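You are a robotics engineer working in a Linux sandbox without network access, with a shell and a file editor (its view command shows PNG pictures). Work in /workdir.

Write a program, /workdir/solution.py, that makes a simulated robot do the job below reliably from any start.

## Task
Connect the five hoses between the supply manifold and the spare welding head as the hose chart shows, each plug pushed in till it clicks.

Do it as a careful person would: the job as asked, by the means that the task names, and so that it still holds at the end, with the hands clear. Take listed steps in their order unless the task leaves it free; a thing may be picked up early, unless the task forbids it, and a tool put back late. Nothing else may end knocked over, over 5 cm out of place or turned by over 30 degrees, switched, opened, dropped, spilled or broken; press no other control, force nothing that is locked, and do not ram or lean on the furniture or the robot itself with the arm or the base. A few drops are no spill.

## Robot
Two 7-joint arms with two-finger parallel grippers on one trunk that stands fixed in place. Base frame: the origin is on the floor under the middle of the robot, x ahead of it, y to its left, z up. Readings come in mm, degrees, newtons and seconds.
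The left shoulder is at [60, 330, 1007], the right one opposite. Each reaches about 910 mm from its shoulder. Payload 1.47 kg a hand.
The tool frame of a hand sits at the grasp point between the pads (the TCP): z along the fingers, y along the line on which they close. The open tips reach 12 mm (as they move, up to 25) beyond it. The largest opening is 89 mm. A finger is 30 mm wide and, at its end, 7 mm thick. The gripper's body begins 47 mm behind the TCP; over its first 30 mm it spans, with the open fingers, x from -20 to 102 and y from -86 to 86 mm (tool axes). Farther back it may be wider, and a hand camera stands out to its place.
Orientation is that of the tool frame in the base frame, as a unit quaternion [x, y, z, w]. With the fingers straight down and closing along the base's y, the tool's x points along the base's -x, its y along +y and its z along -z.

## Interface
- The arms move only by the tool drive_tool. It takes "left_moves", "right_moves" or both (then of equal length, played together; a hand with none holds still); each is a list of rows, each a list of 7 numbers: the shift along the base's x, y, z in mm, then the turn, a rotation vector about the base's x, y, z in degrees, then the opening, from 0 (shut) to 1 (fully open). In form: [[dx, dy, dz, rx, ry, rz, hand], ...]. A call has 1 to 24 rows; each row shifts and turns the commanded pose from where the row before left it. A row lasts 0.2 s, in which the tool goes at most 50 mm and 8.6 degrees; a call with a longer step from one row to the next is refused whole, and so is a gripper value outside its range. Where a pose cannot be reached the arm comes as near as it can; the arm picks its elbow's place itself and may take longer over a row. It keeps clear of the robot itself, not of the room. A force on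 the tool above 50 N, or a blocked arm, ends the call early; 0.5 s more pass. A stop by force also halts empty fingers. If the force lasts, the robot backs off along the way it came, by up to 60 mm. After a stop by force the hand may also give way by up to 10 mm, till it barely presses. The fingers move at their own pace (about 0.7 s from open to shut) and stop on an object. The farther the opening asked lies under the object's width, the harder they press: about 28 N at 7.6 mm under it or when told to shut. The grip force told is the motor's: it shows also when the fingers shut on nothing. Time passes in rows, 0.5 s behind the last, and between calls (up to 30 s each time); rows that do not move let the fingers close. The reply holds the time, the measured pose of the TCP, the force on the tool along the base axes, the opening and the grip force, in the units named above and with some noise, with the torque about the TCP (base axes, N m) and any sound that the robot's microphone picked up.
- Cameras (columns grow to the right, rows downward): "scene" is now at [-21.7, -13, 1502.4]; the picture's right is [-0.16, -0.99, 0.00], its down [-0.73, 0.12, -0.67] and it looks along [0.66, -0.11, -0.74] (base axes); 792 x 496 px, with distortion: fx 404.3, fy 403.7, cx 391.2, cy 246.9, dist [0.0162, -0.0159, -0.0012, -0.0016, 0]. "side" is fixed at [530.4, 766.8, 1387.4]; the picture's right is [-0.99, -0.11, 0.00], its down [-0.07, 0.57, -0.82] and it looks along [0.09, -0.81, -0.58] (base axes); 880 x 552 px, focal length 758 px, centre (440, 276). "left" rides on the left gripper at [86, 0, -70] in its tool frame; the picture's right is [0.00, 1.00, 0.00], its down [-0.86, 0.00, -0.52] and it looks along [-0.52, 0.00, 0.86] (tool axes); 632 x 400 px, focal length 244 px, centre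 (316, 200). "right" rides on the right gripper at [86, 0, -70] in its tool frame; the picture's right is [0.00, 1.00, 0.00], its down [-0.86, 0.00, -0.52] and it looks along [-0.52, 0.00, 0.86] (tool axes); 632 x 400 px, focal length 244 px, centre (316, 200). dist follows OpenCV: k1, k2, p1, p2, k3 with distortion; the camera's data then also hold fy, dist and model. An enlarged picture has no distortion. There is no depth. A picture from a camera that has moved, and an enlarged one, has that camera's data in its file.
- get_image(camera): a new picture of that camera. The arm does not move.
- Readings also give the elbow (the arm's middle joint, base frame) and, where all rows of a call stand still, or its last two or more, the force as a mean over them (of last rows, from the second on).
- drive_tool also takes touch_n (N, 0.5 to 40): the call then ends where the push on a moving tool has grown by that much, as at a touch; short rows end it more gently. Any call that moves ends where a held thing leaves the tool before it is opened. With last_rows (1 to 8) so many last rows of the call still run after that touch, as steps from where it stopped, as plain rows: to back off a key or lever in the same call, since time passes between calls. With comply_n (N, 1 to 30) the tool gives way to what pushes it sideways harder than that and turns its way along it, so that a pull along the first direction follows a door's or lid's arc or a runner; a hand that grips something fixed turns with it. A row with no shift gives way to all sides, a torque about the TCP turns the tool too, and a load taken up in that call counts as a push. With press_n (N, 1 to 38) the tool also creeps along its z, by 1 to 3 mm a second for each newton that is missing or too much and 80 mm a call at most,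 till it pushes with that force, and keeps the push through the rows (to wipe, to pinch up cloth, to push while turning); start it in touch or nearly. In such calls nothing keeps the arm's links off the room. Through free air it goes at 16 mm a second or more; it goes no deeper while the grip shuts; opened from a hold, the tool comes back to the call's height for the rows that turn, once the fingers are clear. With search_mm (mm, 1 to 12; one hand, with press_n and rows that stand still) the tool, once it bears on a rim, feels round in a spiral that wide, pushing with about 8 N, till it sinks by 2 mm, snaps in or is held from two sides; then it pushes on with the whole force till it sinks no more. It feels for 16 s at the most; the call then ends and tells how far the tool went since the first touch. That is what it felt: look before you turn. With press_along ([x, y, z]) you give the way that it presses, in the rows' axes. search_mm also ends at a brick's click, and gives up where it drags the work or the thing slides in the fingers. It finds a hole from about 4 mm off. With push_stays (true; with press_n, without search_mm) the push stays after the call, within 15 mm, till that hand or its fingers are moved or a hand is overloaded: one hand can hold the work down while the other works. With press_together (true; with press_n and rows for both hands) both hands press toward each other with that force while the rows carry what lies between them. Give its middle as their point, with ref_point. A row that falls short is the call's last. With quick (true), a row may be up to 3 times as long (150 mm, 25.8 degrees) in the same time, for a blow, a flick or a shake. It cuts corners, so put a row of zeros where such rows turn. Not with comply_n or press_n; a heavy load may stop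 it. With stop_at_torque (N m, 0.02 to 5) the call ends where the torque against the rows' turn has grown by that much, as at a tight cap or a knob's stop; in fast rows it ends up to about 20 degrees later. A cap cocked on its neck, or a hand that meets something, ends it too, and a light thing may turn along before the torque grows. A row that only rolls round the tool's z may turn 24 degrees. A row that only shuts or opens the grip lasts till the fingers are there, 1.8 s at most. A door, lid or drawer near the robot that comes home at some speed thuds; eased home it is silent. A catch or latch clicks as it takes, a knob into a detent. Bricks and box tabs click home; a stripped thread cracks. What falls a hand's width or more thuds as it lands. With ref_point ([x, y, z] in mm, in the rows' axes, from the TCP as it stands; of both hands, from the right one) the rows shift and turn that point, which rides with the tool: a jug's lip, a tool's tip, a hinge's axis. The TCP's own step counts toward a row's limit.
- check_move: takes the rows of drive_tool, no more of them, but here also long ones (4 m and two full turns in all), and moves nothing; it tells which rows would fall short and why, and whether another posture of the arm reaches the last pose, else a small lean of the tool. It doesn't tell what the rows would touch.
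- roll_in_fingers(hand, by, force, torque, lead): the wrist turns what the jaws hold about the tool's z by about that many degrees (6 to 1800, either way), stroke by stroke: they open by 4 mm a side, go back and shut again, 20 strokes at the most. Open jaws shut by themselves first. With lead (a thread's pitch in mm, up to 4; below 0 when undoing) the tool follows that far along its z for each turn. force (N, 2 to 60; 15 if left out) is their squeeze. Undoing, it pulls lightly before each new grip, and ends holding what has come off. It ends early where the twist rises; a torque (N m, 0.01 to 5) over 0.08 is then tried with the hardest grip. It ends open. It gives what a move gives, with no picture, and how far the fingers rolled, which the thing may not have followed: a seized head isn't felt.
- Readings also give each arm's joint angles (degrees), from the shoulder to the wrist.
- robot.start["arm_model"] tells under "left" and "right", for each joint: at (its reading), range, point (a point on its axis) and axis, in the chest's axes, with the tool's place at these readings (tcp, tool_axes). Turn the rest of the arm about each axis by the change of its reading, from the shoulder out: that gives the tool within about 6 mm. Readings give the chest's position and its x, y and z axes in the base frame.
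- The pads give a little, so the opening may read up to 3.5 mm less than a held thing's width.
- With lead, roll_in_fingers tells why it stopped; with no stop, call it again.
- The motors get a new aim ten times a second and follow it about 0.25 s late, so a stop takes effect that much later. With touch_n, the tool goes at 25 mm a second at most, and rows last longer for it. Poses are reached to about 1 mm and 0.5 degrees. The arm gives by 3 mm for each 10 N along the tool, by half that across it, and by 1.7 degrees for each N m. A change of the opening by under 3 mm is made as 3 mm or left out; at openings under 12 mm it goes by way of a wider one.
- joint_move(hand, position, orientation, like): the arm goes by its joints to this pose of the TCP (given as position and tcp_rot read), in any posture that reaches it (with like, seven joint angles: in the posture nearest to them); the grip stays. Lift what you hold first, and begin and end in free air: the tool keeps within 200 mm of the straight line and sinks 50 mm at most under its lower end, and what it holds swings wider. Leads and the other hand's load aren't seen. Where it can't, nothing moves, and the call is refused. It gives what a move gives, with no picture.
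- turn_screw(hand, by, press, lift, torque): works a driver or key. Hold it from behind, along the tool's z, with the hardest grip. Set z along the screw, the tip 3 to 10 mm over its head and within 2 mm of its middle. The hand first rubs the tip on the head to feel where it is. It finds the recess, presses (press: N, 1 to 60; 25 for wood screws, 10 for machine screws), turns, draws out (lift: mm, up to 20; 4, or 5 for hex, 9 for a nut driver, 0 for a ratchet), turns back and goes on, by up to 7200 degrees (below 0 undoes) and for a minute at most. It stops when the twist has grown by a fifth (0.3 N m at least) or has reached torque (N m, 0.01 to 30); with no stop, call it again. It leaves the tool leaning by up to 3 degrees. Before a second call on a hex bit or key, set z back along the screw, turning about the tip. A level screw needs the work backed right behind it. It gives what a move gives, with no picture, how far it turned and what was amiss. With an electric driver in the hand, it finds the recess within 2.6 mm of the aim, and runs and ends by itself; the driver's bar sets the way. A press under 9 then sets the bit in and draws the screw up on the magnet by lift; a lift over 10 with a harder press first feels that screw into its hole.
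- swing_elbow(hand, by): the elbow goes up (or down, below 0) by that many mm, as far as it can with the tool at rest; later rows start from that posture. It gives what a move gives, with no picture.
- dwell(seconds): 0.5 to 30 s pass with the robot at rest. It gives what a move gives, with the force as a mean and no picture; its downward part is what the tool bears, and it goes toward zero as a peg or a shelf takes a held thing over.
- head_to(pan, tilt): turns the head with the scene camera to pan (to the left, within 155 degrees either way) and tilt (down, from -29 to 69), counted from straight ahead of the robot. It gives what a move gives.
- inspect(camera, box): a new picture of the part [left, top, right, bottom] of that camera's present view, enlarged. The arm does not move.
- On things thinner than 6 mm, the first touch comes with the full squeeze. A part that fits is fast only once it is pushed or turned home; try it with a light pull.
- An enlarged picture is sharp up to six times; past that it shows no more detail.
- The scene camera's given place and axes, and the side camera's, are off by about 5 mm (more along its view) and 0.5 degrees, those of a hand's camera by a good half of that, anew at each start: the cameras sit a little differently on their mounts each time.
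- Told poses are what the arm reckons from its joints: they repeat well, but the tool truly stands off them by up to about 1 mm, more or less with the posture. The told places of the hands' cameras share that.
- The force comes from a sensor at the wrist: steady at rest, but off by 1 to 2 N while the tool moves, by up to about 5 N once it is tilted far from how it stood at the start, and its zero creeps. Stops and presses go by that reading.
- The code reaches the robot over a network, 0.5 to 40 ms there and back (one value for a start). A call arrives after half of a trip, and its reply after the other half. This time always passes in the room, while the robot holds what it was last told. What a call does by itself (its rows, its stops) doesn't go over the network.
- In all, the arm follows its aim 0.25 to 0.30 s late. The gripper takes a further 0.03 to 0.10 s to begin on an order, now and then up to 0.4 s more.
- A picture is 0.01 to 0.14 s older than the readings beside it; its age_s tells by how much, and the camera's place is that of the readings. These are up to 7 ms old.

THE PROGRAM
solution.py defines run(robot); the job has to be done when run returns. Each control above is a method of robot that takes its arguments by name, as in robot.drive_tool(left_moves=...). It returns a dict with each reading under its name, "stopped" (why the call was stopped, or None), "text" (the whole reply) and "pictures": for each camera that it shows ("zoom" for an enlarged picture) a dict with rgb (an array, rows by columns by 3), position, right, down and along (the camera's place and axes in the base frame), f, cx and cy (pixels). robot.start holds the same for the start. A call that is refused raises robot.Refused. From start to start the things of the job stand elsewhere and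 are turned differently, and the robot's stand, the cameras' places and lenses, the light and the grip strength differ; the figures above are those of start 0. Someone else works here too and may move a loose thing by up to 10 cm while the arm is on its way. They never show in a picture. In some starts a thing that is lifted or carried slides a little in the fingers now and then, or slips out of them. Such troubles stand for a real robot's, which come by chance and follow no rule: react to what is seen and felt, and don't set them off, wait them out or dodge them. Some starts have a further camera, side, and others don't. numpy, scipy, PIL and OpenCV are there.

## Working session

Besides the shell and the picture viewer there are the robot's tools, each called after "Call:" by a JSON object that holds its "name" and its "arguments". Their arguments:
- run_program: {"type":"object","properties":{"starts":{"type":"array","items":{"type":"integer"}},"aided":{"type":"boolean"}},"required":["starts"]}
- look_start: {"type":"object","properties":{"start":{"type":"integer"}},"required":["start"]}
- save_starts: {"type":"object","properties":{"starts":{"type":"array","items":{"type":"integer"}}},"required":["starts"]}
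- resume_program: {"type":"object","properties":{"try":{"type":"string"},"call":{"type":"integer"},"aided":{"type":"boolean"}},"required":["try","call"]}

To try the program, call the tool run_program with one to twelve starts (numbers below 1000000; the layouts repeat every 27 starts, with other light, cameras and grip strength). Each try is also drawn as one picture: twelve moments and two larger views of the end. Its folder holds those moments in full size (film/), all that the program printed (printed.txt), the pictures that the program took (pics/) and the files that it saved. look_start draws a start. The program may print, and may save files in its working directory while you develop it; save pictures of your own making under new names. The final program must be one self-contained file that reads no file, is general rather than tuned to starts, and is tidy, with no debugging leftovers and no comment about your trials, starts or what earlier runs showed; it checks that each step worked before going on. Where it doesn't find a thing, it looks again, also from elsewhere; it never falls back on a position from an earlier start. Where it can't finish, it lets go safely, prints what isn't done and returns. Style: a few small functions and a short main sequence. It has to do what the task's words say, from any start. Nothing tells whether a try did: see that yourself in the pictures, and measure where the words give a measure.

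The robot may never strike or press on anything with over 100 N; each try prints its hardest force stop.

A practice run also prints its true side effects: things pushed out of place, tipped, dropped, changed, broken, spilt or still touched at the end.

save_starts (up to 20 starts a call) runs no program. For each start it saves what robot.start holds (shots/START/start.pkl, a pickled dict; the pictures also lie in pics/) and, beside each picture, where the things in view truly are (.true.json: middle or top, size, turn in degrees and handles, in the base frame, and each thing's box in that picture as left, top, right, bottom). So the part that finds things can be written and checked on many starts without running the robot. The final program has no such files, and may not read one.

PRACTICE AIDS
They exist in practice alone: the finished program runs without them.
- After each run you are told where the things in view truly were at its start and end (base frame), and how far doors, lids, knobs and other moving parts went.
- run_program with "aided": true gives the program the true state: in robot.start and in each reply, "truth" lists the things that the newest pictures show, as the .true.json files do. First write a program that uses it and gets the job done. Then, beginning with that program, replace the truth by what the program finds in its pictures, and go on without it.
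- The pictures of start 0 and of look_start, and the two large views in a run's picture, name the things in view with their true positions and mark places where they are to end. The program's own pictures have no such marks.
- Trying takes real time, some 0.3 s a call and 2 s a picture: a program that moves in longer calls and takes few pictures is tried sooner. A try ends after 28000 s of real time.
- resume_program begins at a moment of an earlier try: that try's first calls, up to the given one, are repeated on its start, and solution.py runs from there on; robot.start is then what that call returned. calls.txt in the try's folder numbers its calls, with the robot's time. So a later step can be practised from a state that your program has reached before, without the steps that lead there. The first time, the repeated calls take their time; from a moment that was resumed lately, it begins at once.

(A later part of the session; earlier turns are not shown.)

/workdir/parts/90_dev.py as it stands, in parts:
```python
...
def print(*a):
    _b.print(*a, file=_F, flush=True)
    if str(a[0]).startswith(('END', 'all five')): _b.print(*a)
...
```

```bash
cd /workdir && cat parts/20_ports.py parts/30_plugs.py; cat tmp/sh.sh; ls; ls tries 2>/dev/null | tail -15
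```

```text
def camera_error(picture, position, rotation, gap):
    """How far the hand camera sits from its told place (tool axes), from the outline of the open fingers."""
    inner, outer = gap / 2, gap / 2 + 7.5
    edges = [((15, y, 12), X) for y in np.linspace(inner + 2.5, outer - 1.5, 8)]
    edges += [((x, inner, 10.5), -Y) for x in np.linspace(-12, 12, 8)]
    edges += [((15, outer, z), Y) for z in np.linspace(-6, 9, 8)]
    points, outward = (np.concatenate([part, np.multiply(part, [1, -1, 1])]) for part in zip(*edges))
    best = np.zeros(3)
    for step in (1.0, 0.25):
        errors = best + grid(*[np.arange(-9, 10) * step] * 3).reshape(-1, 3)
        inside, outside = (position + rotation.apply(points + side * outward) - rotation.apply(errors)[:, None]
                           for side in (-0.7 * step, 0.7 * step))
        contrast = np.log((picture.read("r", outside) + 10) / (picture.read("r", inside) + 10))
        best = errors[np.argmax(np.tanh(2 * contrast).sum(1))]
    return best


def find_row(pictures, side):
    """The rough middle of a row of five blue collars on one side of the table, or None."""
    points = grid(np.arange(600, 880, 1.5), side * np.arange(-130, 480, 1.5), [PORT_Z])[:, :, 0]
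    blue, table = (np.max([picture.read(layer, points) for picture in pictures], 0) for layer in ("blue", "table"))
    spots = np.minimum(ndimage.gaussian_filter(blue, 2.5), 0.6) - ndimage.uniform_filter(blue, (5, 31))
    spots = ndimage.maximum_filter(spots - ndimage.uniform_filter(table, (9, 31)), 3)
    rows = sum(np.roll(spots, round(step / 1.5), 1) for step in PORT_STEPS) * (side * points[..., 1] > 0)
    return points.reshape(-1, 3)[rows.argmax()] if rows.max() > 0.7 else None


def bore_likeness(picture, places):
    """How much each place looks like a port's mouth: a dark bore in a bright rim in a blue collar."""
    circle = heading(np.arange(0, 360, 20.0))[:, [2, 0, 1]]
    places = places[..., None, :]
    rim, bore, core = (picture.read("b", places + radius * circle) for radius in (5.0, 3.5, 1.5))
    contrast = np.tanh(np.log((rim + 20) / ((bore + core) / 2 + 20))).mean(-1)
    return contrast * ramp(picture.read("blue", places + 7 * circle).mean(-1), 0.1, 0.5)


def find_bores(picture, rough):
    """Lines of sight (port index, origin, direction) to the bores of the row near a rough middle."""
    rows = level_patch(rough, 36, 20, 1).reshape(-1, 1, 3) + PORT_STEPS[:, None] * Y
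    row = rows[np.clip(bore_likeness(picture, rows), 0, 1).sum(1).argmax()]
    for index, place in enumerate(row):
        for step in (0.5, 0.08):
            places = place + grid([0], *[np.arange(-10, 11) * step] * 2).reshape(-1, 3)
            likeness = bore_likeness(picture, places)
            place = places[likeness.argmax()]
        if likeness.max() > 0.3:
            yield index, picture.origin, unit(place - picture.origin)


def fit_ports(pictures, rough):
    """The block whose row of ports lies near a rough place, or None if too few bores are clear."""
    sights = [sight for picture in pictures for sight in find_bores(picture, rough)]
    if len({k for k, _, _ in sights}) < 3:
        return None
    index, origins, rays = (np.array(column) for column in zip(*sights))

    def mouths(row):
        return row[:3] + PORT_STEPS[:, None] * heading(row[3] + 90)

    def misses(row):
        return np.cross(mouths(row)[index] - origins, rays).ravel()

    fit = least_squares(misses, [*rough, 0], loss="cauchy", f_scale=0.4)
    return Block(mouths(fit.x), heading(fit.x[3]))


def coverage(pictures, layer, centre, axis, along, across):
    """The mean of a layer over a grid of offsets from each centre, on a plane that faces the camera."""
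    return np.mean([picture.read(layer, around(centre, axis, grid(along, across), picture.origin - centre)).mean(-1)
                    for picture in pictures], 0)


def find_plugs(pictures, colour, points, axes, least=0.72):
    """Plugs of a colour on a grid of points (2 mm apart in each level) and along any of the axes, best first."""
    blob = np.min([ndimage.gaussian_filter(picture.read(colour, points), 2.2, axes=(0, 1)) for picture in pictures], 0)
    peaks = points[(blob > least) & (blob > ndimage.maximum_filter(blob, 5) - 0.03)
                   & (ndimage.uniform_filter(blob, 25, axes=(0, 1)) < 0.55)]
    peaks = peaks[::len(peaks) * len(axes) // 100000 + 1]
    centres, axes = np.broadcast_arrays(peaks[:, None], axes)
    parts = [(colour, [-11, -6, 0, 6, 11], [-5.5, -5, 0, 5, 5.5], 0.6), (colour, [-8, 0, 8], [-10.5, 10.5], -0.35),
             ("metal", [19, 22, 25], [0], 0.15), ("metal", [-18], [0], 0.1), (colour, [-20, 20], [-7.5, 7.5], -0.25),
             (colour, [-27, -32, -37], [-1.5, 1.5], 0.2), (colour, [33, 38], [-1.5, 1.5], -0.2)]
    scores = sum(weight * coverage(pictures, layer, centres, axes, along, across) for layer, along, across, weight in parts)
    plugs = []
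    while scores.size and scores.max() > least:
        i, j = np.unravel_index(scores.argmax(), scores.shape)
        plugs.append(Plug(centres[i, j], axes[i, j], scores[i, j]))
        scores[np.linalg.norm(peaks - peaks[i], axis=1) < 12] = 0
    return plugs


def centre_lengthwise(pictures, colour, plug):
    """The plug slid along its axis to the middle of its sleeve."""
    centres = plug.centre + np.arange(-14, 14.1, 0.5)[:, None] * plug.axis
    scores = coverage(pictures, colour, centres, plug.axis, np.arange(-18, 19), [-5.6, 5.6])
    return plug._replace(centre=centres[scores.argmax()])


def fit_sleeve(pictures, colour, plug, gripped=False):
    """The plug moved till its sleeve fits the outline in the pictures; the score is the share of edges that agree.

    Fingers leave only the sleeve's front and its two rims in sight, so a gripped plug is shifted but not turned.
    """
    sides = [(along, 7.03 * side, 0, 0, side) for along in np.linspace(10 if gripped else -11, 12.5, 7) for side in (1, -1)]
    rims = [(13.85 * end, across * side, np.sqrt(6.4 ** 2 - across ** 2), end, 0)
            for end, across in ((1, 5.2), (1, 5.7), (-1, 5.3), (-1, 2), (-1, 0.7)) for side in (1, -1)]
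    along, aside, height, end, side = np.array(sides + rims).T[..., None]
    origins = np.array([picture.origin for picture in pictures])[:, None]
    centre, axis = plug.centre, plug.axis
    for reach, layers in ((6, [colour]), (3, [colour]), (1.2, "rgb"), (0.6, "rgb"), (0.6, "rgb")):
        across = unit(np.cross(origins - centre, axis))
        facing = np.sign(dot(origins - centre, axis))  # the tip or the hose hides the middle of the nearer rim
        points, outward = centre + facing * along * axis + aside * across, facing * end * axis + side * across
        points = points + height * np.sign(dot(points - origins, outward)) * np.cross(axis, across)
        steps = np.arange(-reach, reach, 0.02)
        lines = points[:, :, None] + steps[:, None] * outward[:, :, None]
        profiles = [[picture.read(layer, line) for picture, line in zip(pictures, lines)] for layer in layers]
        slopes = ndimage.gaussian_filter1d(profiles, 8 * reach, order=1, mode="nearest")
        shifts = steps[(np.linalg.norm(slopes, axis=0) if layers == "rgb" else -slopes[0]).argmax(-1), None]
        rays = unit(points - origins)
        normals = outward - dot(outward, rays) * rays
        effect = np.concatenate([normals, facing * along / 14 * normals * (not gripped)], -1).reshape(-1, 6)
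        wanted = (shifts * dot(outward, normals)).ravel()
        change = np.zeros(6)
        for strictness in range(8):
            weighted = effect.T / (1 + ((effect @ change - wanted) / reach * strictness) ** 2)
            change = np.linalg.solve(weighted @ effect + 0.01 * reach ** 2 * np.eye(6), weighted @ wanted)
        centre, axis = centre + change[:3], unit(axis + change[3:] / 14)
    return Plug(centre, axis, np.mean(abs(effect @ change - wanted) < 0.3))


def seat_gap(picture, colour, mouth, axis):
    """How far the plug in a port stands out from its seat, seen from above; None if the port is empty."""
    view = picture.origin - mouth
    backs = around(mouth - SLEEVE_LENGTH * axis, axis, grid(np.arange(-13, 3, 0.2), np.arange(-3, 3.1, 0.5)), view)
    body, inside, outside = (picture.read(colour, around(backs, axis, grid(along, [-5.7, 5.7]), view)).mean(-1)
                             for along in ([6, 11, 16, 21], [0.3, 0.7, 1.5, 3], [-0.3, -0.7, -1.5, -3]))
    scores = body * (inside - outside)
    return (mouth - backs[scores.argmax()]) @ axis - SLEEVE_LENGTH if scores.max() > 0.52 else None


def find_hose(picture, colour, points):
    """Places on a grid of points (2 mm apart) where the hose lies free, each with its direction."""
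    ridge = ndimage.gaussian_filter(picture.read(colour, points), 1.5)
    crest = (ridge == ndimage.maximum_filter(ridge, (1, 5))) | (ridge == ndimage.maximum_filter(ridge, (5, 1)))
    centres, ways = np.broadcast_arrays(points[crest & (ridge > 0.45) & (ridge < 0.95), None], heading(np.arange(0, 180, 7.5)))
    scores = (picture.read(colour, around(centres, ways, grid(np.arange(-12, 13, 4), [-2, 2]))).mean(-1)
              * picture.read("table", around(centres, ways, grid([-10, 0, 10], [-11, 11]))).mean(-1))
    pieces = np.flatnonzero(scores.max(1, initial=0) > 0.6)
    return [(centres[i, 0], ways[i, scores[i].argmax()]) for i in pieces[::len(pieces) // 60 + 1]]


def hose_pieces(pictures, colour, points):
    """Numbers for the unbroken lengths of a hose on a grid of points (2 mm apart), zero elsewhere."""
    labels = ndimage.label(np.max([picture.read(colour, points) for picture in pictures], 0) > 0.6)[0]
    long = [False] + [max(labels[box].shape) > 19 for box in ndimage.find_objects(labels)]
    return labels * np.array(long)[labels]


def cuts(upper, lower):
    """How often one hose lies across another, from the pieces of both."""
    return max(0, np.count_nonzero(np.unique(lower[ndimage.maximum_filter(upper, 7) > 0])) - 1)
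#!/bin/bash
# tmp/sh.sh RUN from to : calls of a log, short
awk -v a=$2 -v b=$3 '{ if (match($0,/^ +[.#][0-9]+/)) { n=substr($0,RSTART,RLENGTH); gsub(/[ .#]/,"",n); n+=0 } if (n>=a && n<=b) print }' runs/$1/log.txt | sed -e 's/^ *//; s/the commanded pose.*//; s/stopped in row/st/; s/\.0\b//g; s/, /,/g; s/  */ /g' | if [ -z "$4" ]; then sed -e 's/ q\[[^]]*\]//'; else cat; fi | cut -c1-${W:-190}
__pycache__
build.sh
exp.py
explib.py
geo.py
old
parts
pics
runs
shots
solution.py
start0
tmp
tools_m.py
```

```bash
cd /workdir && W=260 tmp/sh.sh 036_start85 330 365; echo; W=260 tmp/sh.sh 036_start85 535 565
```

```text
.330 t797 r n1 d[0. 0. 0.] -> [705.9,-110.9,818.5] F[-0.7,0.3,0.2] gap24.8 
.331 t801 r n10 d[-15.2 0.8 88.7] T7 -> [691,-109.9,910.8] F[-0.8,0.5,0.6] gap24.8 
.332 t805 r n13 d[-351. -370.1 89.2] -> [339.2,-480.6,999.8] F[-0.2,-0.3,0.4] gap88.8 
.333 inspect scene p60 
.334 inspect scene p61 
#334 t805 best_spot -> Spot(25.4 green left->HOSE [646. 64.] az-105 tilt0 None) hang520 covered ['blue','green','yellow']
.335 t809 l n13 d[ 266.4 -416.1 -114.6] -> [607.3,63.9,885.8] F[0,-0.3,0.1] gap88.8 
.336 dwell None 
.337 get_image left p62 
#337 t810 confirm_spot -> Spot(9.7 green left->HOSE [648. 206.] az-120 tilt0 None) hang411 
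.338 t814 l n18 d[ 40.9 141.8 -15.9] -> [648.8,205,870.6] F[0,-0.4,0.1] gap24.8 
.339 t817 l n4 d[ -0.8 1. -60.6] T7 -> [648,206.4,809.5] F[0.2,-0.2,0.9] gap24.8 
.340 t822 l n24 d[ 0. -0.4 -48.9] T4 -> [647.4,206.7,765.2] F[-0.2,-0.3,1] gap24.8 ['st 21 (left hand): TOUCH; 
.341 t822 l n1 d[0. 0. 0.] -> [647.4,206.7,765.2] F[-0.2,-0.4,0.8] gap24.8 
.342 t824 l n1 d[0. 0. 0.] -> [647.4,206.5,765.2] F[0,-0.9,0.5] gap5.5 
.343 t825 l n3 d[ 0. 0. 25.] T7 -> [647.6,206.5,789.8] F[-0.6,-1,-1.2] gap5.5 
.344 t829 l n9 d[-37.6 0. 80.2] T7 -> [609.9,206.5,870.7] F[0.8,-1.1,-2.6] gap5.5 
.345 t832 l n23 d[ 0.1 0. 229.3] T7 -> [610.1,206.8,915.4] F[1.8,-2.4,-4.9] gap5.5 ['st 6 (left hand): TOUCH; 
#345 t832 RAISE the left hand did not arrive (st 6 (left hand): the force 
setback: the left hand did not arrive (st 6 (left hand): the force on the tool changed by as much as was asked; 
.346 t833 r n1 d[0.8 0.6 0.2] -> [340.8,-479.4,999.9] F[-0.4,-0.1,-0.1] gap88.8 
.347 t835 l n24 d[ 19.4 112.3 -23. ] T7 -> [614.1,231.6,908] F[1.6,-5.1,-4.5] gap5.5 ['st 9 (left hand): TOUCH; 
#347 t835 RAISE the left hand did not arrive (st 9 (left hand): the force 
.348 t837 l n1 d[0. 0. 0.] -> [614.5,229.1,908.4] F[0.8,-4,-2.6] gap24.4 
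.349 t838 l n9 d[-8. 7.7 89.3] T7 -> [613.4,228.7,913.4] F[1.9,-4.8,-5] gap24.4 ['st 2 (left hand): TOUCH; 
#349 t838 RAISE the left hand did not arrive (st 2 (left hand): the force 
.350 t839 l n3 d[ 0.8 -0.9 -9.9] T7 -> [614.5,228.5,905.5] F[0.4,-3.2,-1.5] gap24.4 
.351 t840 l n11 d[-45.7 -4.8 90.1] T7 -> [608.2,226.8,913.3] F[2,-4.6,-5.6] gap24.4 ['st 3 (left hand): TOUCH; 
#351 t840 RAISE the left hand did not arrive (st 3 (left hand): the force 
.352 t841 l n2 d[ 0.8 -0.9 -9.9] T7 -> [610.2,227,905.7] F[0.3,-3,-1.6] gap24.4 
.353 t843 l n11 d[34.1 22.8 94.2] T7 -> [613.3,228.3,914] F[1.8,-4.8,-4.8] gap24.4 ['st 3 (left hand): TOUCH; 
#353 t843 RAISE the left hand did not arrive (st 3 (left hand): the force 
.354 t844 l n3 d[ 0.8 -0.9 -9.9] T7 -> [614.5,228.8,906] F[0.4,-3.2,-1.6] gap24.4 
.355 t846 l n11 d[-274.5 251.2 94. ] -> [572.3,227.3,899.8] F[7.4,-11.6,-10.2] gap68.5 ['stops so far: 1,the hardest at 71 N','st 3 (left hand): the force on the tool passed its limit at 71 N (the readings are from after the ']
#355 t846 RAISE the left hand did not arrive (st 3 (left hand): the force 
.356 inspect scene p63 [('r',[717,-110,799],87),('r',[716,221,801],81),('g',[679,69,794],83)]
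.357 inspect scene p64 [('r',[717,-110,799],87),('r',[716,221,801],81),('g',[679,69,794],83)]
#357 t846 best_spot -> Spot(7.1 green left->HOSE [554. 294.] az-68 tilt0 None) hang330 covered ['blue','green']
#358 t848 SOUND ['heard: pop','stops so far: 2,the hardest at 71 N','st 4 (left hand): the force on the tool passed its limit at 65 N (the readings are from after the ']
.358 t848 l n11 d[-57.8 66.7 -13.4] -> [558.4,222,891.2] F[1.3,-5.8,-1.5] gap83.2 ['heard: pop','stops so far: 2,the hardest at 71 N','st 4 (left hand): the force on the tool passed its limit at 65 N (the readings are from after the ']
#358 t848 RAISE the left hand did not arrive (st 4 (left hand): the force 
setback: the left hand did not arrive (st 4 (left hand): the force on the tool passed its limit at 65 N (the readings are from after the stop); 
#359 t850 SOUND ['heard: thud','stops so far: 2,the hardest at 71 N']
.359 t850 l n9 d[-218.4 258. 108.8] -> [340.1,484.8,999.7] F[-0.3,-0.8,0.3] gap88.8 ['heard: thud','stops so far: 2,the hardest at 71 N']
.360 t854 joint_move left ['stops so far: 2,the hardest at 71 N']
.361 t855 r n1 d[-0.8 -0.6 0.1] -> [339.4,-480.5,999.7] F[-0.4,0.3,0.1] gap88.8 ['stops so far: 2,the hardest at 71 N']
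.362 inspect scene p65 [('r',[716,-111,798],90),('r',[503,58,487],23),('g',[680,69,793],83)]
.363 inspect scene p66 [('r',[716,-111,798],90),('r',[503,58,487],23),('g',[680,69,793],83)]
#363 t855 best_spot -> Spot(7.7 green left->HOSE [592. 306.] az-60 tilt0 None) hang329 covered ['blue','green','yellow']
.364 t858 l n8 d[ 212. -179.1 -113.8] -> [552.6,306,885.8] F[-0.1,-0.4,0.2] gap88.8 ['stops so far: 2,the hardest at 71 N']
.365 dwell None [('r',[716,-111,798],90),('r',[503,58,487],23),('g',[680,69,793],83)]

.535 t1272 l n11 d[ 316.5 -259.5 -105.3] -> [656.3,219.5,894.2] F[-0.1,-0.4,0.8] gap88.8 ['stops so far: 2,the hardest at 71 N']
.536 dwell None [('r',[716,-112,798],90),('r',[507,39,481],23)]
.537 inspect left p97 [('r',[716,-112,798],90),('r',[507,39,481],23)]
#537 t1272 seat_gap -> -0.4000000000000128 
#537 t1272 seat_gap -> None 
#537 t1272 seat_gap -> -0.20000000000000284 
#537 t1272 seat_gap -> -0.3999999999999737 
#537 t1272 seat_gap -> -0.599999999999941 
.538 t1276 l n11 d[-316.5 260.3 106.3] -> [339.6,480.3,1000.5] F[0,-0.4,0.7] gap88.8 ['stops so far: 2,the hardest at 71 N']
.539 t1278 r n12 d[ 316.8 319. -104.3] -> [656.3,-160,894.9] F[-0.2,0.5,0.7] gap88.8 ['stops so far: 2,the hardest at 71 N']
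.540 dwell None [('r',[716,-112,798],90),('r',[507,39,481],23)]
.541 inspect right p98 [('r',[716,-112,798],90),('r',[507,39,481],23)]
#541 t1280 seat_gap -> -0.39999999999985647 
#541 t1280 seat_gap -> 1.800000000000125 
#541 t1280 seat_gap -> -0.1999999999998643 
#541 t1280 seat_gap -> -0.1999999999998181 
#541 t1280 seat_gap -> -0.39999999999984226 
.542 t1283 r n12 d[-316.2 -320.4 105.2] -> [340.1,-479.9,1001.6] F[-0.3,-0.1,0.3] gap88.8 ['stops so far: 2,the hardest at 71 N']
.543 inspect scene p99 [('r',[716,-112,798],90),('r',[507,39,481],23)]
.544 inspect scene p100 [('r',[716,-112,798],90),('r',[507,39,481],23)]
#544 t1283 best_spot -> Spot(12 red right->plug [ 707. -112.] az-0 tilt12 Plug([ 711.3 -111.9 798.5] yaw-0 pitch-0 1.00)) hang520 covered ['blue','red','green','yellow','white']
.545 t1289 r n22 d[ 361.4 368. -112.5] -> [701.2,-112.6,888.9] F[-0.4,0,0.2] gap24.8 ['stops so far: 2,the hardest at 71 N']
.546 t1292 r n9 d[ 0.3 0.7 -69.8] T7 -> [701.2,-111.9,818.8] F[-0.3,0.1,0.4] gap24.8 ['stops so far: 2,the hardest at 71 N']
.547 t1293 r n1 d[0. 0. 0.] -> [701.1,-111.9,818.7] F[-0.4,0.4,0.4] gap13.7 ['stops so far: 2,the hardest at 71 N']
#548 t1296 SOUND ['heard: pop','stops so far: 2,the hardest at 71 N']
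.548 t1296 r n12 d[-35. 0. 0.] -> [666.5,-112,818.9] F[-0.3,0.2,0.4] gap13.7 ['heard: pop','stops so far: 2,the hardest at 71 N']
.549 t1297 r n3 d[ 0. 0. 25.] T7 -> [666.3,-111.8,843.6] F[-0.2,0.3,-1] gap13.7 ['stops so far: 2,the hardest at 71 N']
.550 t1300 r n7 d[-56.3 -0.2 26.4] T7 -> [638.4,-112.1,856.9] F[1.9,0.8,-2.1] gap13.7 ['stops so far: 2,the hardest at 71 N','st 5 (right hand): TOUCH; 
#550 t1300 RAISE the right hand did not arrive (st 5 (right hand): the forc
setback: the right hand did not arrive (st 5 (right hand): the force on the tool changed by as much as was asked; 
.551 t1300 l n1 d[ 0.4 -0.3 -0.5] -> [339.7,480.5,1000.6] F[-0.4,-0.4,0.9] gap88.8 ['stops so far: 2,the hardest at 71 N']
.552 t1302 r n24 d[ 1.4 -238.1 20.5] T7 -> [637.7,-129.9,859.5] F[2.3,4.6,-2.7] gap13.7 ['stops so far: 2,the hardest at 71 N','st 4 (right hand): TOUCH; 
#552 t1302 RAISE the right hand did not arrive (st 4 (right hand): the forc
.553 t1304 r n1 d[0. 0. 0.] -> [637.9,-128.4,859.8] F[1.9,2.6,-2] gap24.4 ['stops so far: 2,the hardest at 71 N']
.554 t1305 r n9 d[-17.3 -1.4 88.3] T7 -> [637.9,-131.3,866.7] F[5.1,3.8,-5.3] gap24.4 ['stops so far: 2,the hardest at 71 N','st 2 (right hand): TOUCH; 
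#554 t1305 RAISE the right hand did not arrive (st 2 (right hand): the forc
.555 t1306 r n3 d[ 1.9 0.1 -9.8] T7 -> [637.5,-131.5,858.6] F[0.7,3.2,-1.2] gap24.8 ['stops so far: 2,the hardest at 71 N']
.556 t1308 r n10 d[-22.7 -37.9 88.2] T7 -> [637.2,-133.6,865.1] F[4.3,3.8,-4.1] gap24.4 ['stops so far: 2,the hardest at 71 N','st 2 (right hand): TOUCH; 
#556 t1308 RAISE the right hand did not arrive (st 2 (right hand): the forc
.557 t1309 r n3 d[ 2. 0.1 -9.8] T7 -> [638.2,-137.3,856.2] F[-0.3,0.1,0.4] gap24.4 ['stops so far: 2,the hardest at 71 N']
#558 t1314 SOUND ['heard: thud,thud','stops so far: 2,the hardest at 71 N']
.558 t1314 r n11 d[-11.7 47. 93. ] T7 -> [625.6,-89.2,949.7] F[-0.4,0.3,0.2] gap24.8 ['heard: thud,thud','stops so far: 2,the hardest at 71 N']
.559 t1317 r n13 d[-285.6 -390.8 50.3] -> [338.9,-480.8,1000.1] F[-0.9,0,0.3] gap88.8 ['stops so far: 2,the hardest at 71 N']
.560 inspect scene p101 [('r',[262,3,7],90),('r',[547,-55,8],94),('g',[717,315,798],90),('g',[717,-159,798],89)]
.561 inspect scene p102 [('r',[262,3,7],90),('r',[547,-55,8],94),('g',[717,315,798],90),('g',[717,-159,798],89)]
#561 t1317 best_spot -> None covered ['blue','green','yellow','white']
.562 t1319 l n7 d[220.8 -80.5 -64.2] -> [559.9,399.4,936.2] F[-0.7,-0.2,0.4] gap88.8 ['stops so far: 2,the hardest at 71 N']
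.563 dwell None [('r',[262,3,7],90),('r',[547,-55,8],94),('g',[717,315,798],90),('g',[717,-159,798],89)]
.564 get_image left p103 [('r',[262,3,7],90),('r',[547,-55,8],94),('g',[717,315,798],90),('g',[717,-159,798],89)]
.565 t1322 l n8 d[ 0.5 -299.5 0.1] -> [561.6,102.5,935.5] F[0,0.3,0.4] gap88.8 ['stops so far: 2,the hardest at 71 N']
```

```bash
cd /workdir && cat tmp/pv.py; python3 tmp/pv.py 036_start85 60,61,62,63 2
```

```text
import sys,glob
from PIL import Image
run=sys.argv[1]; idx=[int(a) for a in sys.argv[2].split(',')]; cols=int(sys.argv[3]) if len(sys.argv)>3 else 3; H=int(sys.argv[4]) if len(sys.argv)>4 else 380
fs=[f for f in sorted(glob.glob('runs/%s/pics/*.png'%run),key=lambda f:int(f.split('/')[-1].split('_')[0])) if not f.split('/')[-1].startswith('000')]
ims=[Image.open(fs[i]).convert('RGB') for i in idx]
ims=[i.resize((int(i.size[0]*H/i.size[1]),H)) for i in ims]
rows=[ims[i:i+cols] for i in range(0,len(ims),cols)]
W=max(sum(i.size[0]+4 for i in r) for r in rows)
o=Image.new('RGB',(W,(H+4)*len(rows)))
for k,r in enumerate(rows):
    x=0
    for i in r: o.paste(i,(x,k*(H+4))); x+=i.size[0]+4
o.save('tmp/a.png'); print([fs[i].split('/')[-1] for i in idx],o.size)
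['383_zoom.png', '384_zoom.png', '387_left.png', '407_zoom.png'] (1216, 768)
```

View /workdir/tmp/a.png

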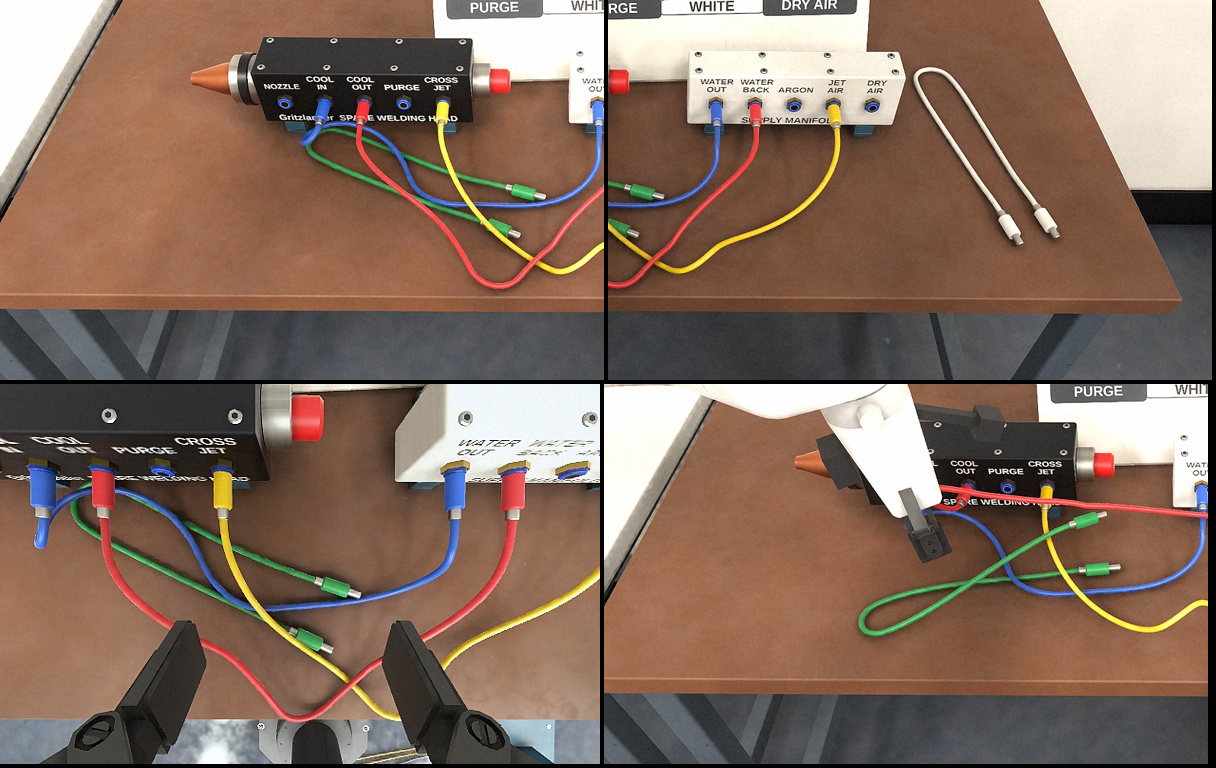

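```bash
cd /workdir && ls runs/036_start85/ runs/036_start85/film; grep -n "best_spot" runs/036_start85/log.txt | cut -c1-200 | head; grep -n "inspect scene" runs/036_start85/log.txt | cut -c1-60 | head -12
```

```text
runs/036_start85/:
calls.txt
film
film.png
log.txt
pics
printed.txt
solution.py

runs/036_start85/film:
00_0s.png
01_30s.png
02_85s.png
03_131s.png
04_222s.png
05_311s.png
06_484s.png
07_667s.png
08_829s.png
09_972s.png
10_1218s.png
11_1389s.png
39:  #32 t40 best_spot -> Spot(12.9 blue left->HOSE [652.  10.] az0 tilt8 None) hang507 covered ['green']
215:  #180 t407 best_spot -> Spot(0.1 yellow right->plug [578. -42.] az68 tilt12 Plug([580. -38. 747.] yaw67.5 pitch0.0 1.05)) hang520 covered ['green']
298:  #247 t574 best_spot -> Spot(8.7 red right->HOSE [ 696. -332.] az127 tilt15 None) hang322 covered ['blue', 'red', 'green']
404:  #334 t805 best_spot -> Spot(25.4 green left->HOSE [646.  64.] az-105 tilt0 None) hang520 covered ['blue', 'green', 'yellow']
436:  #357 t846 best_spot -> Spot(7.1 green left->HOSE [554. 294.] az-68 tilt0 None) hang330 covered ['blue', 'green']
447:  #363 t855 best_spot -> Spot(7.7 green left->HOSE [592. 306.] az-60 tilt0 None) hang329 covered ['blue', 'green', 'yellow']
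571:  #465 t1095 best_spot -> Spot(2.0 white right->plug [ 585. -401.] az-165 tilt12 Plug([ 580. -402.  747.] yaw-165.0 pitch0.0 1.05)) hang520 covered ['blue', 'red', 'yellow']
656:  #534 t1268 best_spot -> None covered ['blue', 'red', 'green', 'yellow', 'white']
677:  #544 t1283 best_spot -> Spot(12.0 red right->plug [ 707. -112.] az-0 tilt12 Plug([ 711.3 -111.9  798.5] yaw-0.0 pitch-0.0 1.00)) hang520 covered ['blue', 'red', 'green', 'yellow', 'white']
702:  #561 t1317 best_spot -> None covered ['blue', 'green', 'yellow', 'white']
7:      .7 inspect scene p1 
8:      .8 inspect scene p2 
37:      .31 inspect scene p9 
38:      .32 inspect scene p10 
213:      .179 inspect scene p36 
214:      .180 inspect scene p37 
296:      .246 inspect scene p47 
297:      .247 inspect scene p48 
402:      .333 inspect scene p60 
403:      .334 inspect scene p61 
434:      .356 inspect scene p63 [('r', [717.0, -110.0, 799.
435:      .357 inspect scene p64 [('r', [717.0, -110.0, 799.
```

```bash
cd /workdir && python3 tmp/pv.py 036_start85 9,10,36,37,47,48 2 330
```

```text
['038_zoom.png', '039_zoom.png', '216_zoom.png', '217_zoom.png', '290_zoom.png', '291_zoom.png'] (1056, 1002)
```

View /workdir/tmp/a.png

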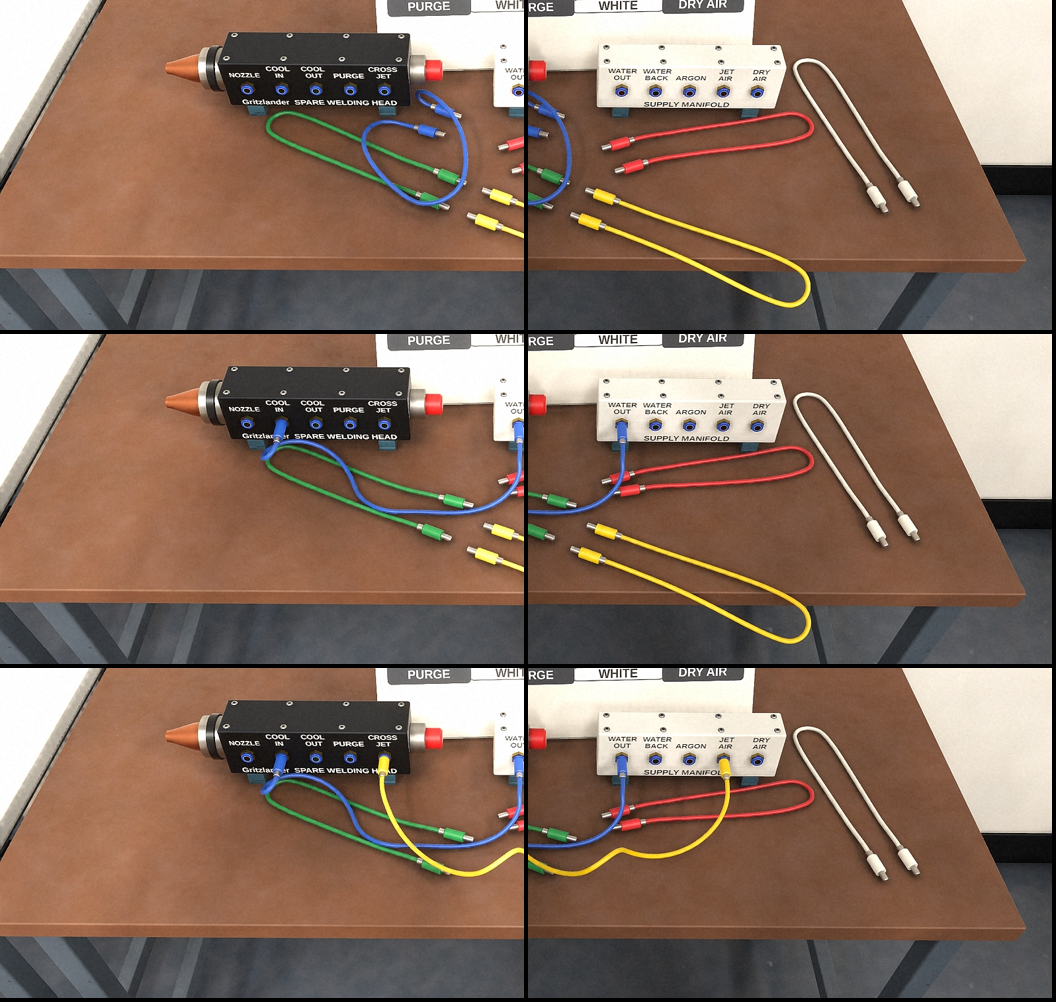

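```bash
cd /workdir && W=230 tmp/sh.sh 036_start31 448 475; grep -n "pop" runs/036_start31/log.txt | cut -c1-220 | head -5; W=200 tmp/sh.sh 036_start139 337 350;  grep -n "confirm_spot" runs/036_start112/log.txt | cut -c1-200;  grep -n "best_spot" runs/036_start112/log.txt | cut -c1-200
```

```text
.448 t996 joint_move right 
.449 inspect scene p90 [('b',[717,268,798],88)]
.450 inspect scene p91 [('b',[717,268,798],88)]
#450 t996 best_spot -> Spot(26.9 green left->HOSE [652. 210.] az-120 tilt8 None) hang401 covered ['blue','green','yellow']
.451 t1000 l n10 d[ 271.2 -270.3 -113.4] -> [612,210.5,887.7] F[0.6,-0.6,0.3] gap88.3 
.452 dwell None [('b',[717,268,798],88)]
.453 get_image left p92 [('b',[717,268,798],88)]
#453 t1001 confirm_spot -> Spot(19.1 green left->HOSE [628. 160.] az-112 tilt8 None) hang455 
.454 t1005 l n17 d[ 12.4 -51.5 -17. ] -> [623.6,160.3,870.4] F[0.3,0.2,0.6] gap25.2 
.455 t1008 l n3 d[ 0.9 -0.3 -57.3] T7 -> [624.8,160,812.6] F[0.2,0.4,0.8] gap25.2 
.456 t1012 l n24 d[ -0.3 0. -48.9] T4 -> [625.4,160.2,768.5] F[1.5,0.7,2.5] gap24.7 ['st 22 (left hand): TOUCH; 
.457 t1013 l n1 d[ 0. 0. -1.2] -> [625,160.5,767.9] F[1.9,1.1,3.6] gap24.7 
.458 t1014 l n1 d[0. 0. 0.] -> [624.2,159.1,767.1] F[-0.5,0,1.8] gap5.3 
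.459 t1016 l n3 d[ 0. 0. 25.] T7 -> [624.8,159.1,790.8] F[0.2,0.4,0.3] gap5.3 
.460 t1020 l n9 d[-14.8 0. 79.2] T7 -> [610.7,159.3,870.2] F[0.3,-0.1,-0.1] gap5.3 
.461 t1030 l n23 d[ -0.7 0. 229.8] T7 -> [610.9,160.4,1100.4] F[0.9,0.6,-0.4] gap5.3 
.462 t1031 r n1 d[-0.4 1. -0.2] -> [340.8,-479.7,999.8] F[-0.1,0.7,0.1] gap88.3 
.463 t1041 l n24 d[ -0.7 -87.6 221.3] T7 -> [610.3,72.8,1320.7] F[1.2,0.2,-1] gap5.3 
.464 t1045 l n9 d[ -0.2 -32.8 83. ] T7 -> [610.5,40.3,1403.7] F[1.4,0.4,-1.1] gap5.3 
.465 dwell None [('b',[717,268,798],89),('g',[657,22,948],4),('g',[674,-20,1503],139)]
.466 t1053 r n15 d[147.8 321.9 259.4] -> [489.2,-157.3,1259.6] F[-0.1,0.5,-0.1] gap88.3 
.467 dwell None [('b',[717,268,798],89),('g',[657,13,948],5),('g',[674,-20,1503],139)]
.468 inspect right p93 [('b',[717,268,798],89),('g',[657,14,948],5),('g',[674,-20,1503],139)]
.469 t1056 r n7 d[198.3 -72.4 -97.5] -> [686.4,-229.2,1161.4] F[0.2,0.1,-0.6] gap88.3 
.470 dwell None [('b',[717,268,798],89),('g',[662,14,948],5),('g',[674,-20,1503],139)]
.471 inspect right p94 [('b',[717,268,798],89),('g',[662,14,948],5),('g',[674,-20,1503],139)]
#471 t1057 fit_sleeve -> Plug([659.6 17.9 951.3] yaw-88.3 pitch-69.5 0.67) ERR [-2.3 1.8 -2.3] tilt 5
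.472 t1060 r n7 d[-155.7 161. -9.7] -> [532,-68.4,1152.5] F[-0.4,0.5,-0.1] gap88.3 
.473 dwell None [('b',[717,268,798],89),('g',[660,15,948],5),('g',[674,-20,1503],139)]
.474 inspect right p95 [('b',[717,268,798],89),('g',[660,15,948],5),('g',[674,-20,1503],139)]
.475 t1063 r n7 d[145.9 -51.5 -50.9] -> [676.8,-120.6,1101.2] F[-0.4,0.1,-0.4] gap88.3 
759:  #621 t1426 SOUND ['heard: pop']
760:      .621 t1426 r n12 d[-35.    0.2   0. ] -> [665.9, -111.9, 817.8] F[0.1, 0.5, -0.1] gap13.9 q[8, 37, 15, 95, -21, 39, 35] ['heard: pop']
.337 inspect scene p63 
#337 t797 best_spot -> Spot(27 green left->HOSE [642. 54.] az-105 tilt0 None) hang520 covered ['blue','green','yellow']
.338 t801 l n13 d[ 263.1 -425.5 -113.1] -> [602.6,55.4,887.3] F[-1.8,-1.4,-1.1] gap88.7 
.339 dwell None 
.340 get_image left p64 
#340 t802 confirm_spot -> Spot(9.9 green left->HOSE [646. 204.] az-120 tilt0 None) hang417 
.341 t807 l n18 d[ 43.5 148.6 -17.3] -> [644.8,204.7,868.4] F[-0.8,-0.3,-1.5] gap25.5 
.342 t810 l n3 d[ 1.2 -0.7 -58.4] T7 -> [646.3,203.9,810.1] F[-0.5,0.2,-0.7] gap25.2 
.343 t816 l n24 d[ -0.3 0.1 -49.5] T4 -> [646.1,202.8,765.6] F[-1.1,0.3,-0.4] gap25.2 ['st 22 (left hand): TOUCH; 
.344 t816 l n1 d[0. 0. 0.] -> [646.2,202.7,765.6] F[-0.7,0.3,-0.5] gap25.5 
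.345 t817 l n1 d[0. 0. 0.] -> [646.2,202.7,765.5] F[-0.8,0,-1.2] gap5.4 
.346 t819 l n3 d[ 0. 0. 25.] T7 -> [646.4,202.8,790.2] F[-0.2,-0.1,-3.1] gap5.4 
.347 t823 l n9 d[-36.4 -0.1 79.8] T7 -> [610.6,202.8,869.8] F[0.1,-0.2,-4.1] gap5.4 
.348 t826 l n24 d[ -0.6 0. 230.2] T7 -> [610.5,202.8,922.1] F[1.3,-1.8,-7] gap5.4 ['st 7 (left hand): TOUCH; 
#348 t826 RAISE the left hand did not arrive (st 7 (left hand): the force 
setback: the left hand did not arrive (st 7 (left hand): the force on the tool changed by as much as was asked; 
.349 t827 r n1 d[-0.6 -0.3 0.6] -> [339.6,-479.9,1000.6] F[0,1.5,-0.3] gap88.7 
.350 t829 l n24 d[ 19.1 114.9 -27.3] T7 -> [614,225,915.4] F[1.4,-5.4,-7.4] gap5.1 ['st 9 (left hand): TOUCH; 
#350 t829 RAISE the left hand did not arrive (st 9 (left hand): the force 
43:  #35 t46 confirm_spot -> Spot(16.0 blue left->HOSE [648.  12.] az15 tilt8 None) hang511 
387:  #330 t661 confirm_spot -> Spot(11.0 blue right->HOSE [ 546. -280.] az-60 tilt0 None) hang428 
493:  #417 t914 confirm_spot -> Spot(4.9 yellow left->plug [528. -67.] az53 tilt12 Plug([531.2 -63.7 747. ] yaw52.5 pitch0.0 0.93)) hang520 
578:  #486 t1100 confirm_spot -> Spot(10.1 red right->HOSE [ 672. -244.] az97 tilt8 None) hang403 
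695:  #582 t1333 confirm_spot -> Spot(22.7 green left->HOSE [634. 174.] az-113 tilt0 None) hang448 
713:  #596 t1360 confirm_spot -> Spot(24.7 green left->HOSE [618. 142.] az-113 tilt0 None) hang479 
826:  #688 t1604 confirm_spot -> Spot(3.4 white right->plug [ 595. -448.] az-165 tilt12 Plug([ 590.5 -448.8  747. ] yaw-165.0 pitch0.0 1.05)) hang520 
39:  #32 t40 best_spot -> Spot(12.9 blue left->HOSE [648.   6.] az0 tilt0 None) hang506 covered ['green']
383:  #327 t656 best_spot -> Spot(9.4 blue right->HOSE [ 532. -250.] az-60 tilt0 None) hang401 covered ['yellow']
489:  #414 t908 best_spot -> Spot(0.0 yellow left->plug [527. -68.] az53 tilt12 Plug([530. -64. 747.] yaw52.5 pitch0.0 1.05)) hang520 covered ['red', 'green']
574:  #483 t1096 best_spot -> Spot(10.0 red right->HOSE [ 680. -274.] az97 tilt15 None) hang373 covered ['blue', 'red', 'green']
691:  #579 t1328 best_spot -> Spot(25.3 green left->HOSE [646. 198.] az-105 tilt8 None) hang421 covered ['blue', 'green', 'yellow']
709:  #593 t1355 best_spot -> Spot(25.3 green left->HOSE [648. 202.] az-105 tilt8 None) hang412 covered ['blue', 'green', 'yellow']
822:  #685 t1601 best_spot -> Spot(2.0 white right->plug [ 595. -403.] az-165 tilt12 Plug([ 590. -404.  747.] yaw-165.0 pitch0.0 1.05)) hang520 covered ['blue', 'red', 'yellow']
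909:  #756 t1783 best_spot -> None covered ['blue', 'red', 'green', 'yellow']
```

```bash
cd /workdir && cat > tmp/conf.py <<'E'
import re,glob,sys
import numpy as np
ds=[]
for f in sorted(glob.glob('runs/03[1-6]_start*/log.txt')):
    last=None
    for l in open(f):
        m=re.search(r'(best_spot|confirm_spot) -> Spot\(([\d.]+) (\w+) (\w+)->(\w+) \[([^\]]*)\]',l)
        if m:
            p=np.array(m.group(6).split(),float)
            if m.group(1)=='best_spot': last=p
            elif last is not None:
                ds.append((np.linalg.norm(p-last),f.split('/')[1],m.group(3),m.group(5),m.group(2)))
d=np.array([x[0] for x in ds]); print(len(d),[(t,(d>t).sum()) for t in (20,30,40,60,80,100)])
for x in ds:
    if x[0]>60: print(x)
E
python3 tmp/conf.py
```

```text
491 [(20, np.int64(376)), (30, np.int64(369)), (40, np.int64(259)), (60, np.int64(97)), (80, np.int64(80)), (100, np.int64(68))]
(np.float64(62.80127387243033), '031_start0', 'blue', 'HOSE', '11.8')
(np.float64(61.61168720299745), '031_start0', 'green', 'HOSE', '9.0')
(np.float64(98.40731680114035), '031_start19', 'yellow', 'HOSE', '9.5')
(np.float64(139.8070098385628), '031_start2', 'white', 'plug', '30.5')
(np.float64(150.60212481900777), '031_start2', 'white', 'plug', '16.5')
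(np.float64(155.0), '031_start2', 'white', 'plug', '31.4')
(np.float64(145.41664278891878), '031_start2', 'white', 'plug', '32.0')
(np.float64(194.7331507473753), '031_start2', 'white', 'plug', '39.3')
(np.float64(193.05180651835403), '031_start2', 'white', 'plug', '41.9')
(np.float64(162.2004932174992), '031_start2', 'white', 'plug', '26.4')
(np.float64(153.8083222715858), '031_start2', 'white', 'plug', '28.9')
(np.float64(151.82226450688975), '031_start2', 'white', 'plug', '31.2')
(np.float64(162.2004932174992), '031_start2', 'white', 'plug', '35.5')
(np.float64(153.40469353966978), '031_start2', 'white', 'plug', '38.2')
(np.float64(150.86417732516887), '031_start2', 'white', 'plug', '45.6')
(np.float64(144.20124826089406), '031_start2', 'white', 'plug', '41.2')
(np.float64(175.82377541163197), '031_start2', 'white', 'plug', '40.0')
(np.float64(194.7331507473753), '031_start2', 'white', 'plug', '51.7')
(np.float64(151.82226450688975), '031_start2', 'white', 'plug', '45.2')
(np.float64(113.50770898930169), '031_start21', 'blue', 'HOSE', '11.7')
(np.float64(102.95630140987001), '031_start4', 'green', 'HOSE', '13.3')
(np.float64(114.0175425099138), '031_start4', 'green', 'HOSE', '31.1')
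(np.float64(74.67261881037788), '031_start4', 'green', 'HOSE', '25.1')
(np.float64(64.0), '031_start4', 'green', 'HOSE', '42.2')
(np.float64(89.88882021697692), '031_start4', 'green', 'HOSE', '45.0')
(np.float64(74.24284477308234), '031_start4', 'green', 'HOSE', '34.4')
(np.float64(165.5294535724685), '032_start29', 'white', 'plug', '24.5')
(np.float64(85.44003745317531), '032_start29', 'white', 'HOSE', '30.3')
(np.float64(75.39230729988306), '032_start29', 'white', 'HOSE', '29.7')
(np.float64(91.0823802938856), '032_start29', 'white', 'HOSE', '40.3')
(np.float64(207.1183236703117), '032_start29', 'white', 'plug', '41.0')
(np.float64(63.150613615387776), '032_start29', 'white', 'HOSE', '42.4')
(np.float64(219.69296757065302), '032_start29', 'white', 'plug', '45.7')
(np.float64(69.42621983083913), '032_start30', 'blue', 'HOSE', '10.1')
(np.float64(173.6663467687393), '032_start33', 'blue', 'HOSE', '10.5')
(np.float64(201.43485299222675), '032_start41', 'red', 'HOSE', '11.1')
(np.float64(192.67589366602144), '032_start53', 'white', 'HOSE', '22.1')
(np.float64(190.70395905696347), '032_start53', 'white', 'HOSE', '15.5')
(np.float64(119.5198728245642), '033_start29', 'white', 'plug', '21.3')
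(np.float64(144.62710672622887), '033_start29', 'white', 'plug', '29.0')
(np.float64(120.91732712891069), '033_start29', 'white', 'plug', '25.9')
(np.float64(119.5198728245642), '033_start29', 'white', 'plug', '31.1')
(np.float64(144.62710672622887), '033_start29', 'white', 'plug', '34.0')
(np.float64(118.80235687897779), '033_start29', 'white', 'plug', '35.1')
(np.float64(224.11604137142882), '033_start29', 'white', 'plug', '38.0')
(np.float64(237.9663841806233), '033_start29', 'white', 'plug', '37.4')
(np.float64(120.91732712891069), '033_start29', 'white', 'plug', '36.9')
(np.float64(238.52253562294695), '033_start29', 'white', 'plug', '40.8')
(np.float64(163.7192719260625), '033_start29', 'white', 'plug', '38.6')
(np.float64(120.91732712891069), '033_start29', 'white', 'plug', '42.9')
(np.float64(141.82030884185804), '033_start29', 'white', 'plug', '42.8')
(np.float64(145.8012345626744), '033_start29', 'white', 'plug', '39.0')
(np.float64(176.9547964876906), '033_start29', 'white', 'plug', '39.4')
(np.float64(161.91355718407277), '033_start29', 'white', 'plug', '44.7')
(np.float64(119.5198728245642), '033_start29', 'white', 'plug', '50.2')
(np.float64(236.86494041964082), '033_start29', 'white', 'plug', '50.6')
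(np.float64(214.44346574330496), '033_start29', 'white', 'plug', '47.3')
(np.float64(221.60550534677608), '033_start29', 'white', 'plug', '51.5')
(np.float64(120.91732712891069), '033_start29', 'white', 'plug', '55.5')
(np.float64(90.35485598461214), '033_start47', 'green', 'HOSE', '15.2')
(np.float64(76.55063683601855), '033_start52', 'green', 'HOSE', '14.6')
(np.float64(144.40221604947757), '033_start52', 'green', 'HOSE', '24.8')
(np.float64(156.62694531912445), '033_start58', 'blue', 'HOSE', '10.1')
(np.float64(148.0135128966271), '033_start72', 'green', 'HOSE', '11.2')
(np.float64(111.72287142747452), '033_start72', 'white', 'plug', '12.4')
(np.float64(74.95331880577403), '033_start72', 'white', 'plug', '9.8')
(np.float64(60.03332407921454), '034_start70', 'blue', 'HOSE', '13.5')
(np.float64(73.78346698278686), '034_start73', 'red', 'HOSE', '12.0')
(np.float64(64.4980619863884), '034_start83', 'yellow', 'HOSE', '18.3')
(np.float64(146.71059948074645), '034_start83', 'white', 'plug', '12.8')
(np.float64(132.81566172707193), '034_start85', 'blue', 'HOSE', '15.9')
(np.float64(81.88406438373708), '035_start100', 'red', 'plug', '9.4')
(np.float64(93.38094023943002), '035_start139', 'green', 'HOSE', '26.3')
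(np.float64(89.44271909999159), '035_start139', 'green', 'HOSE', '29.3')
(np.float64(64.1248781675256), '035_start139', 'green', 'HOSE', '16.7')
(np.float64(89.88882021697692), '035_start139', 'blue', 'HOSE', '23.4')
(np.float64(94.33981132056604), '035_start139', 'blue', 'HOSE', '26.5')
(np.float64(93.74433316206373), '035_start139', 'blue', 'HOSE', '30.8')
(np.float64(193.49418595916518), '035_start139', 'blue', 'HOSE', '28.5')
(np.float64(119.28118040998756), '035_start139', 'blue', 'HOSE', '10.3')
(np.float64(131.00381673829202), '035_start46', 'yellow', 'plug', '8.0')
(np.float64(201.6829194552677), '035_start57', 'green', 'HOSE', '8.5')
(np.float64(62.0966987850401), '035_start58', 'green', 'HOSE', '10.7')
(np.float64(123.06502346320826), '035_start73', 'red', 'plug', '3.2')
(np.float64(203.9607805437114), '035_start73', 'blue', 'HOSE', '8.4')
(np.float64(202.23748416156684), '035_start84', 'green', 'HOSE', '8.5')
(np.float64(67.08203932499369), '036_start112', 'green', 'HOSE', '24.7')
(np.float64(150.05332385522155), '036_start139', 'green', 'HOSE', '9.9')
(np.float64(148.48568954616468), '036_start29', 'white', 'plug', '12.8')
(np.float64(81.60882305241266), '036_start31', 'red', 'HOSE', '13.9')
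(np.float64(112.16059914247963), '036_start31', 'red', 'HOSE', '14.4')
(np.float64(146.32839779072276), '036_start31', 'red', 'HOSE', '15.1')
(np.float64(179.6886195617296), '036_start31', 'red', 'HOSE', '15.8')
(np.float64(208.35546549106888), '036_start31', 'red', 'HOSE', '16.5')
(np.float64(63.50590523722971), '036_start46', 'red', 'plug', '1.9')
(np.float64(197.6866206904251), '036_start46', 'blue', 'HOSE', '8.6')
(np.float64(142.01408380861386), '036_start85', 'green', 'HOSE', '9.7')
```

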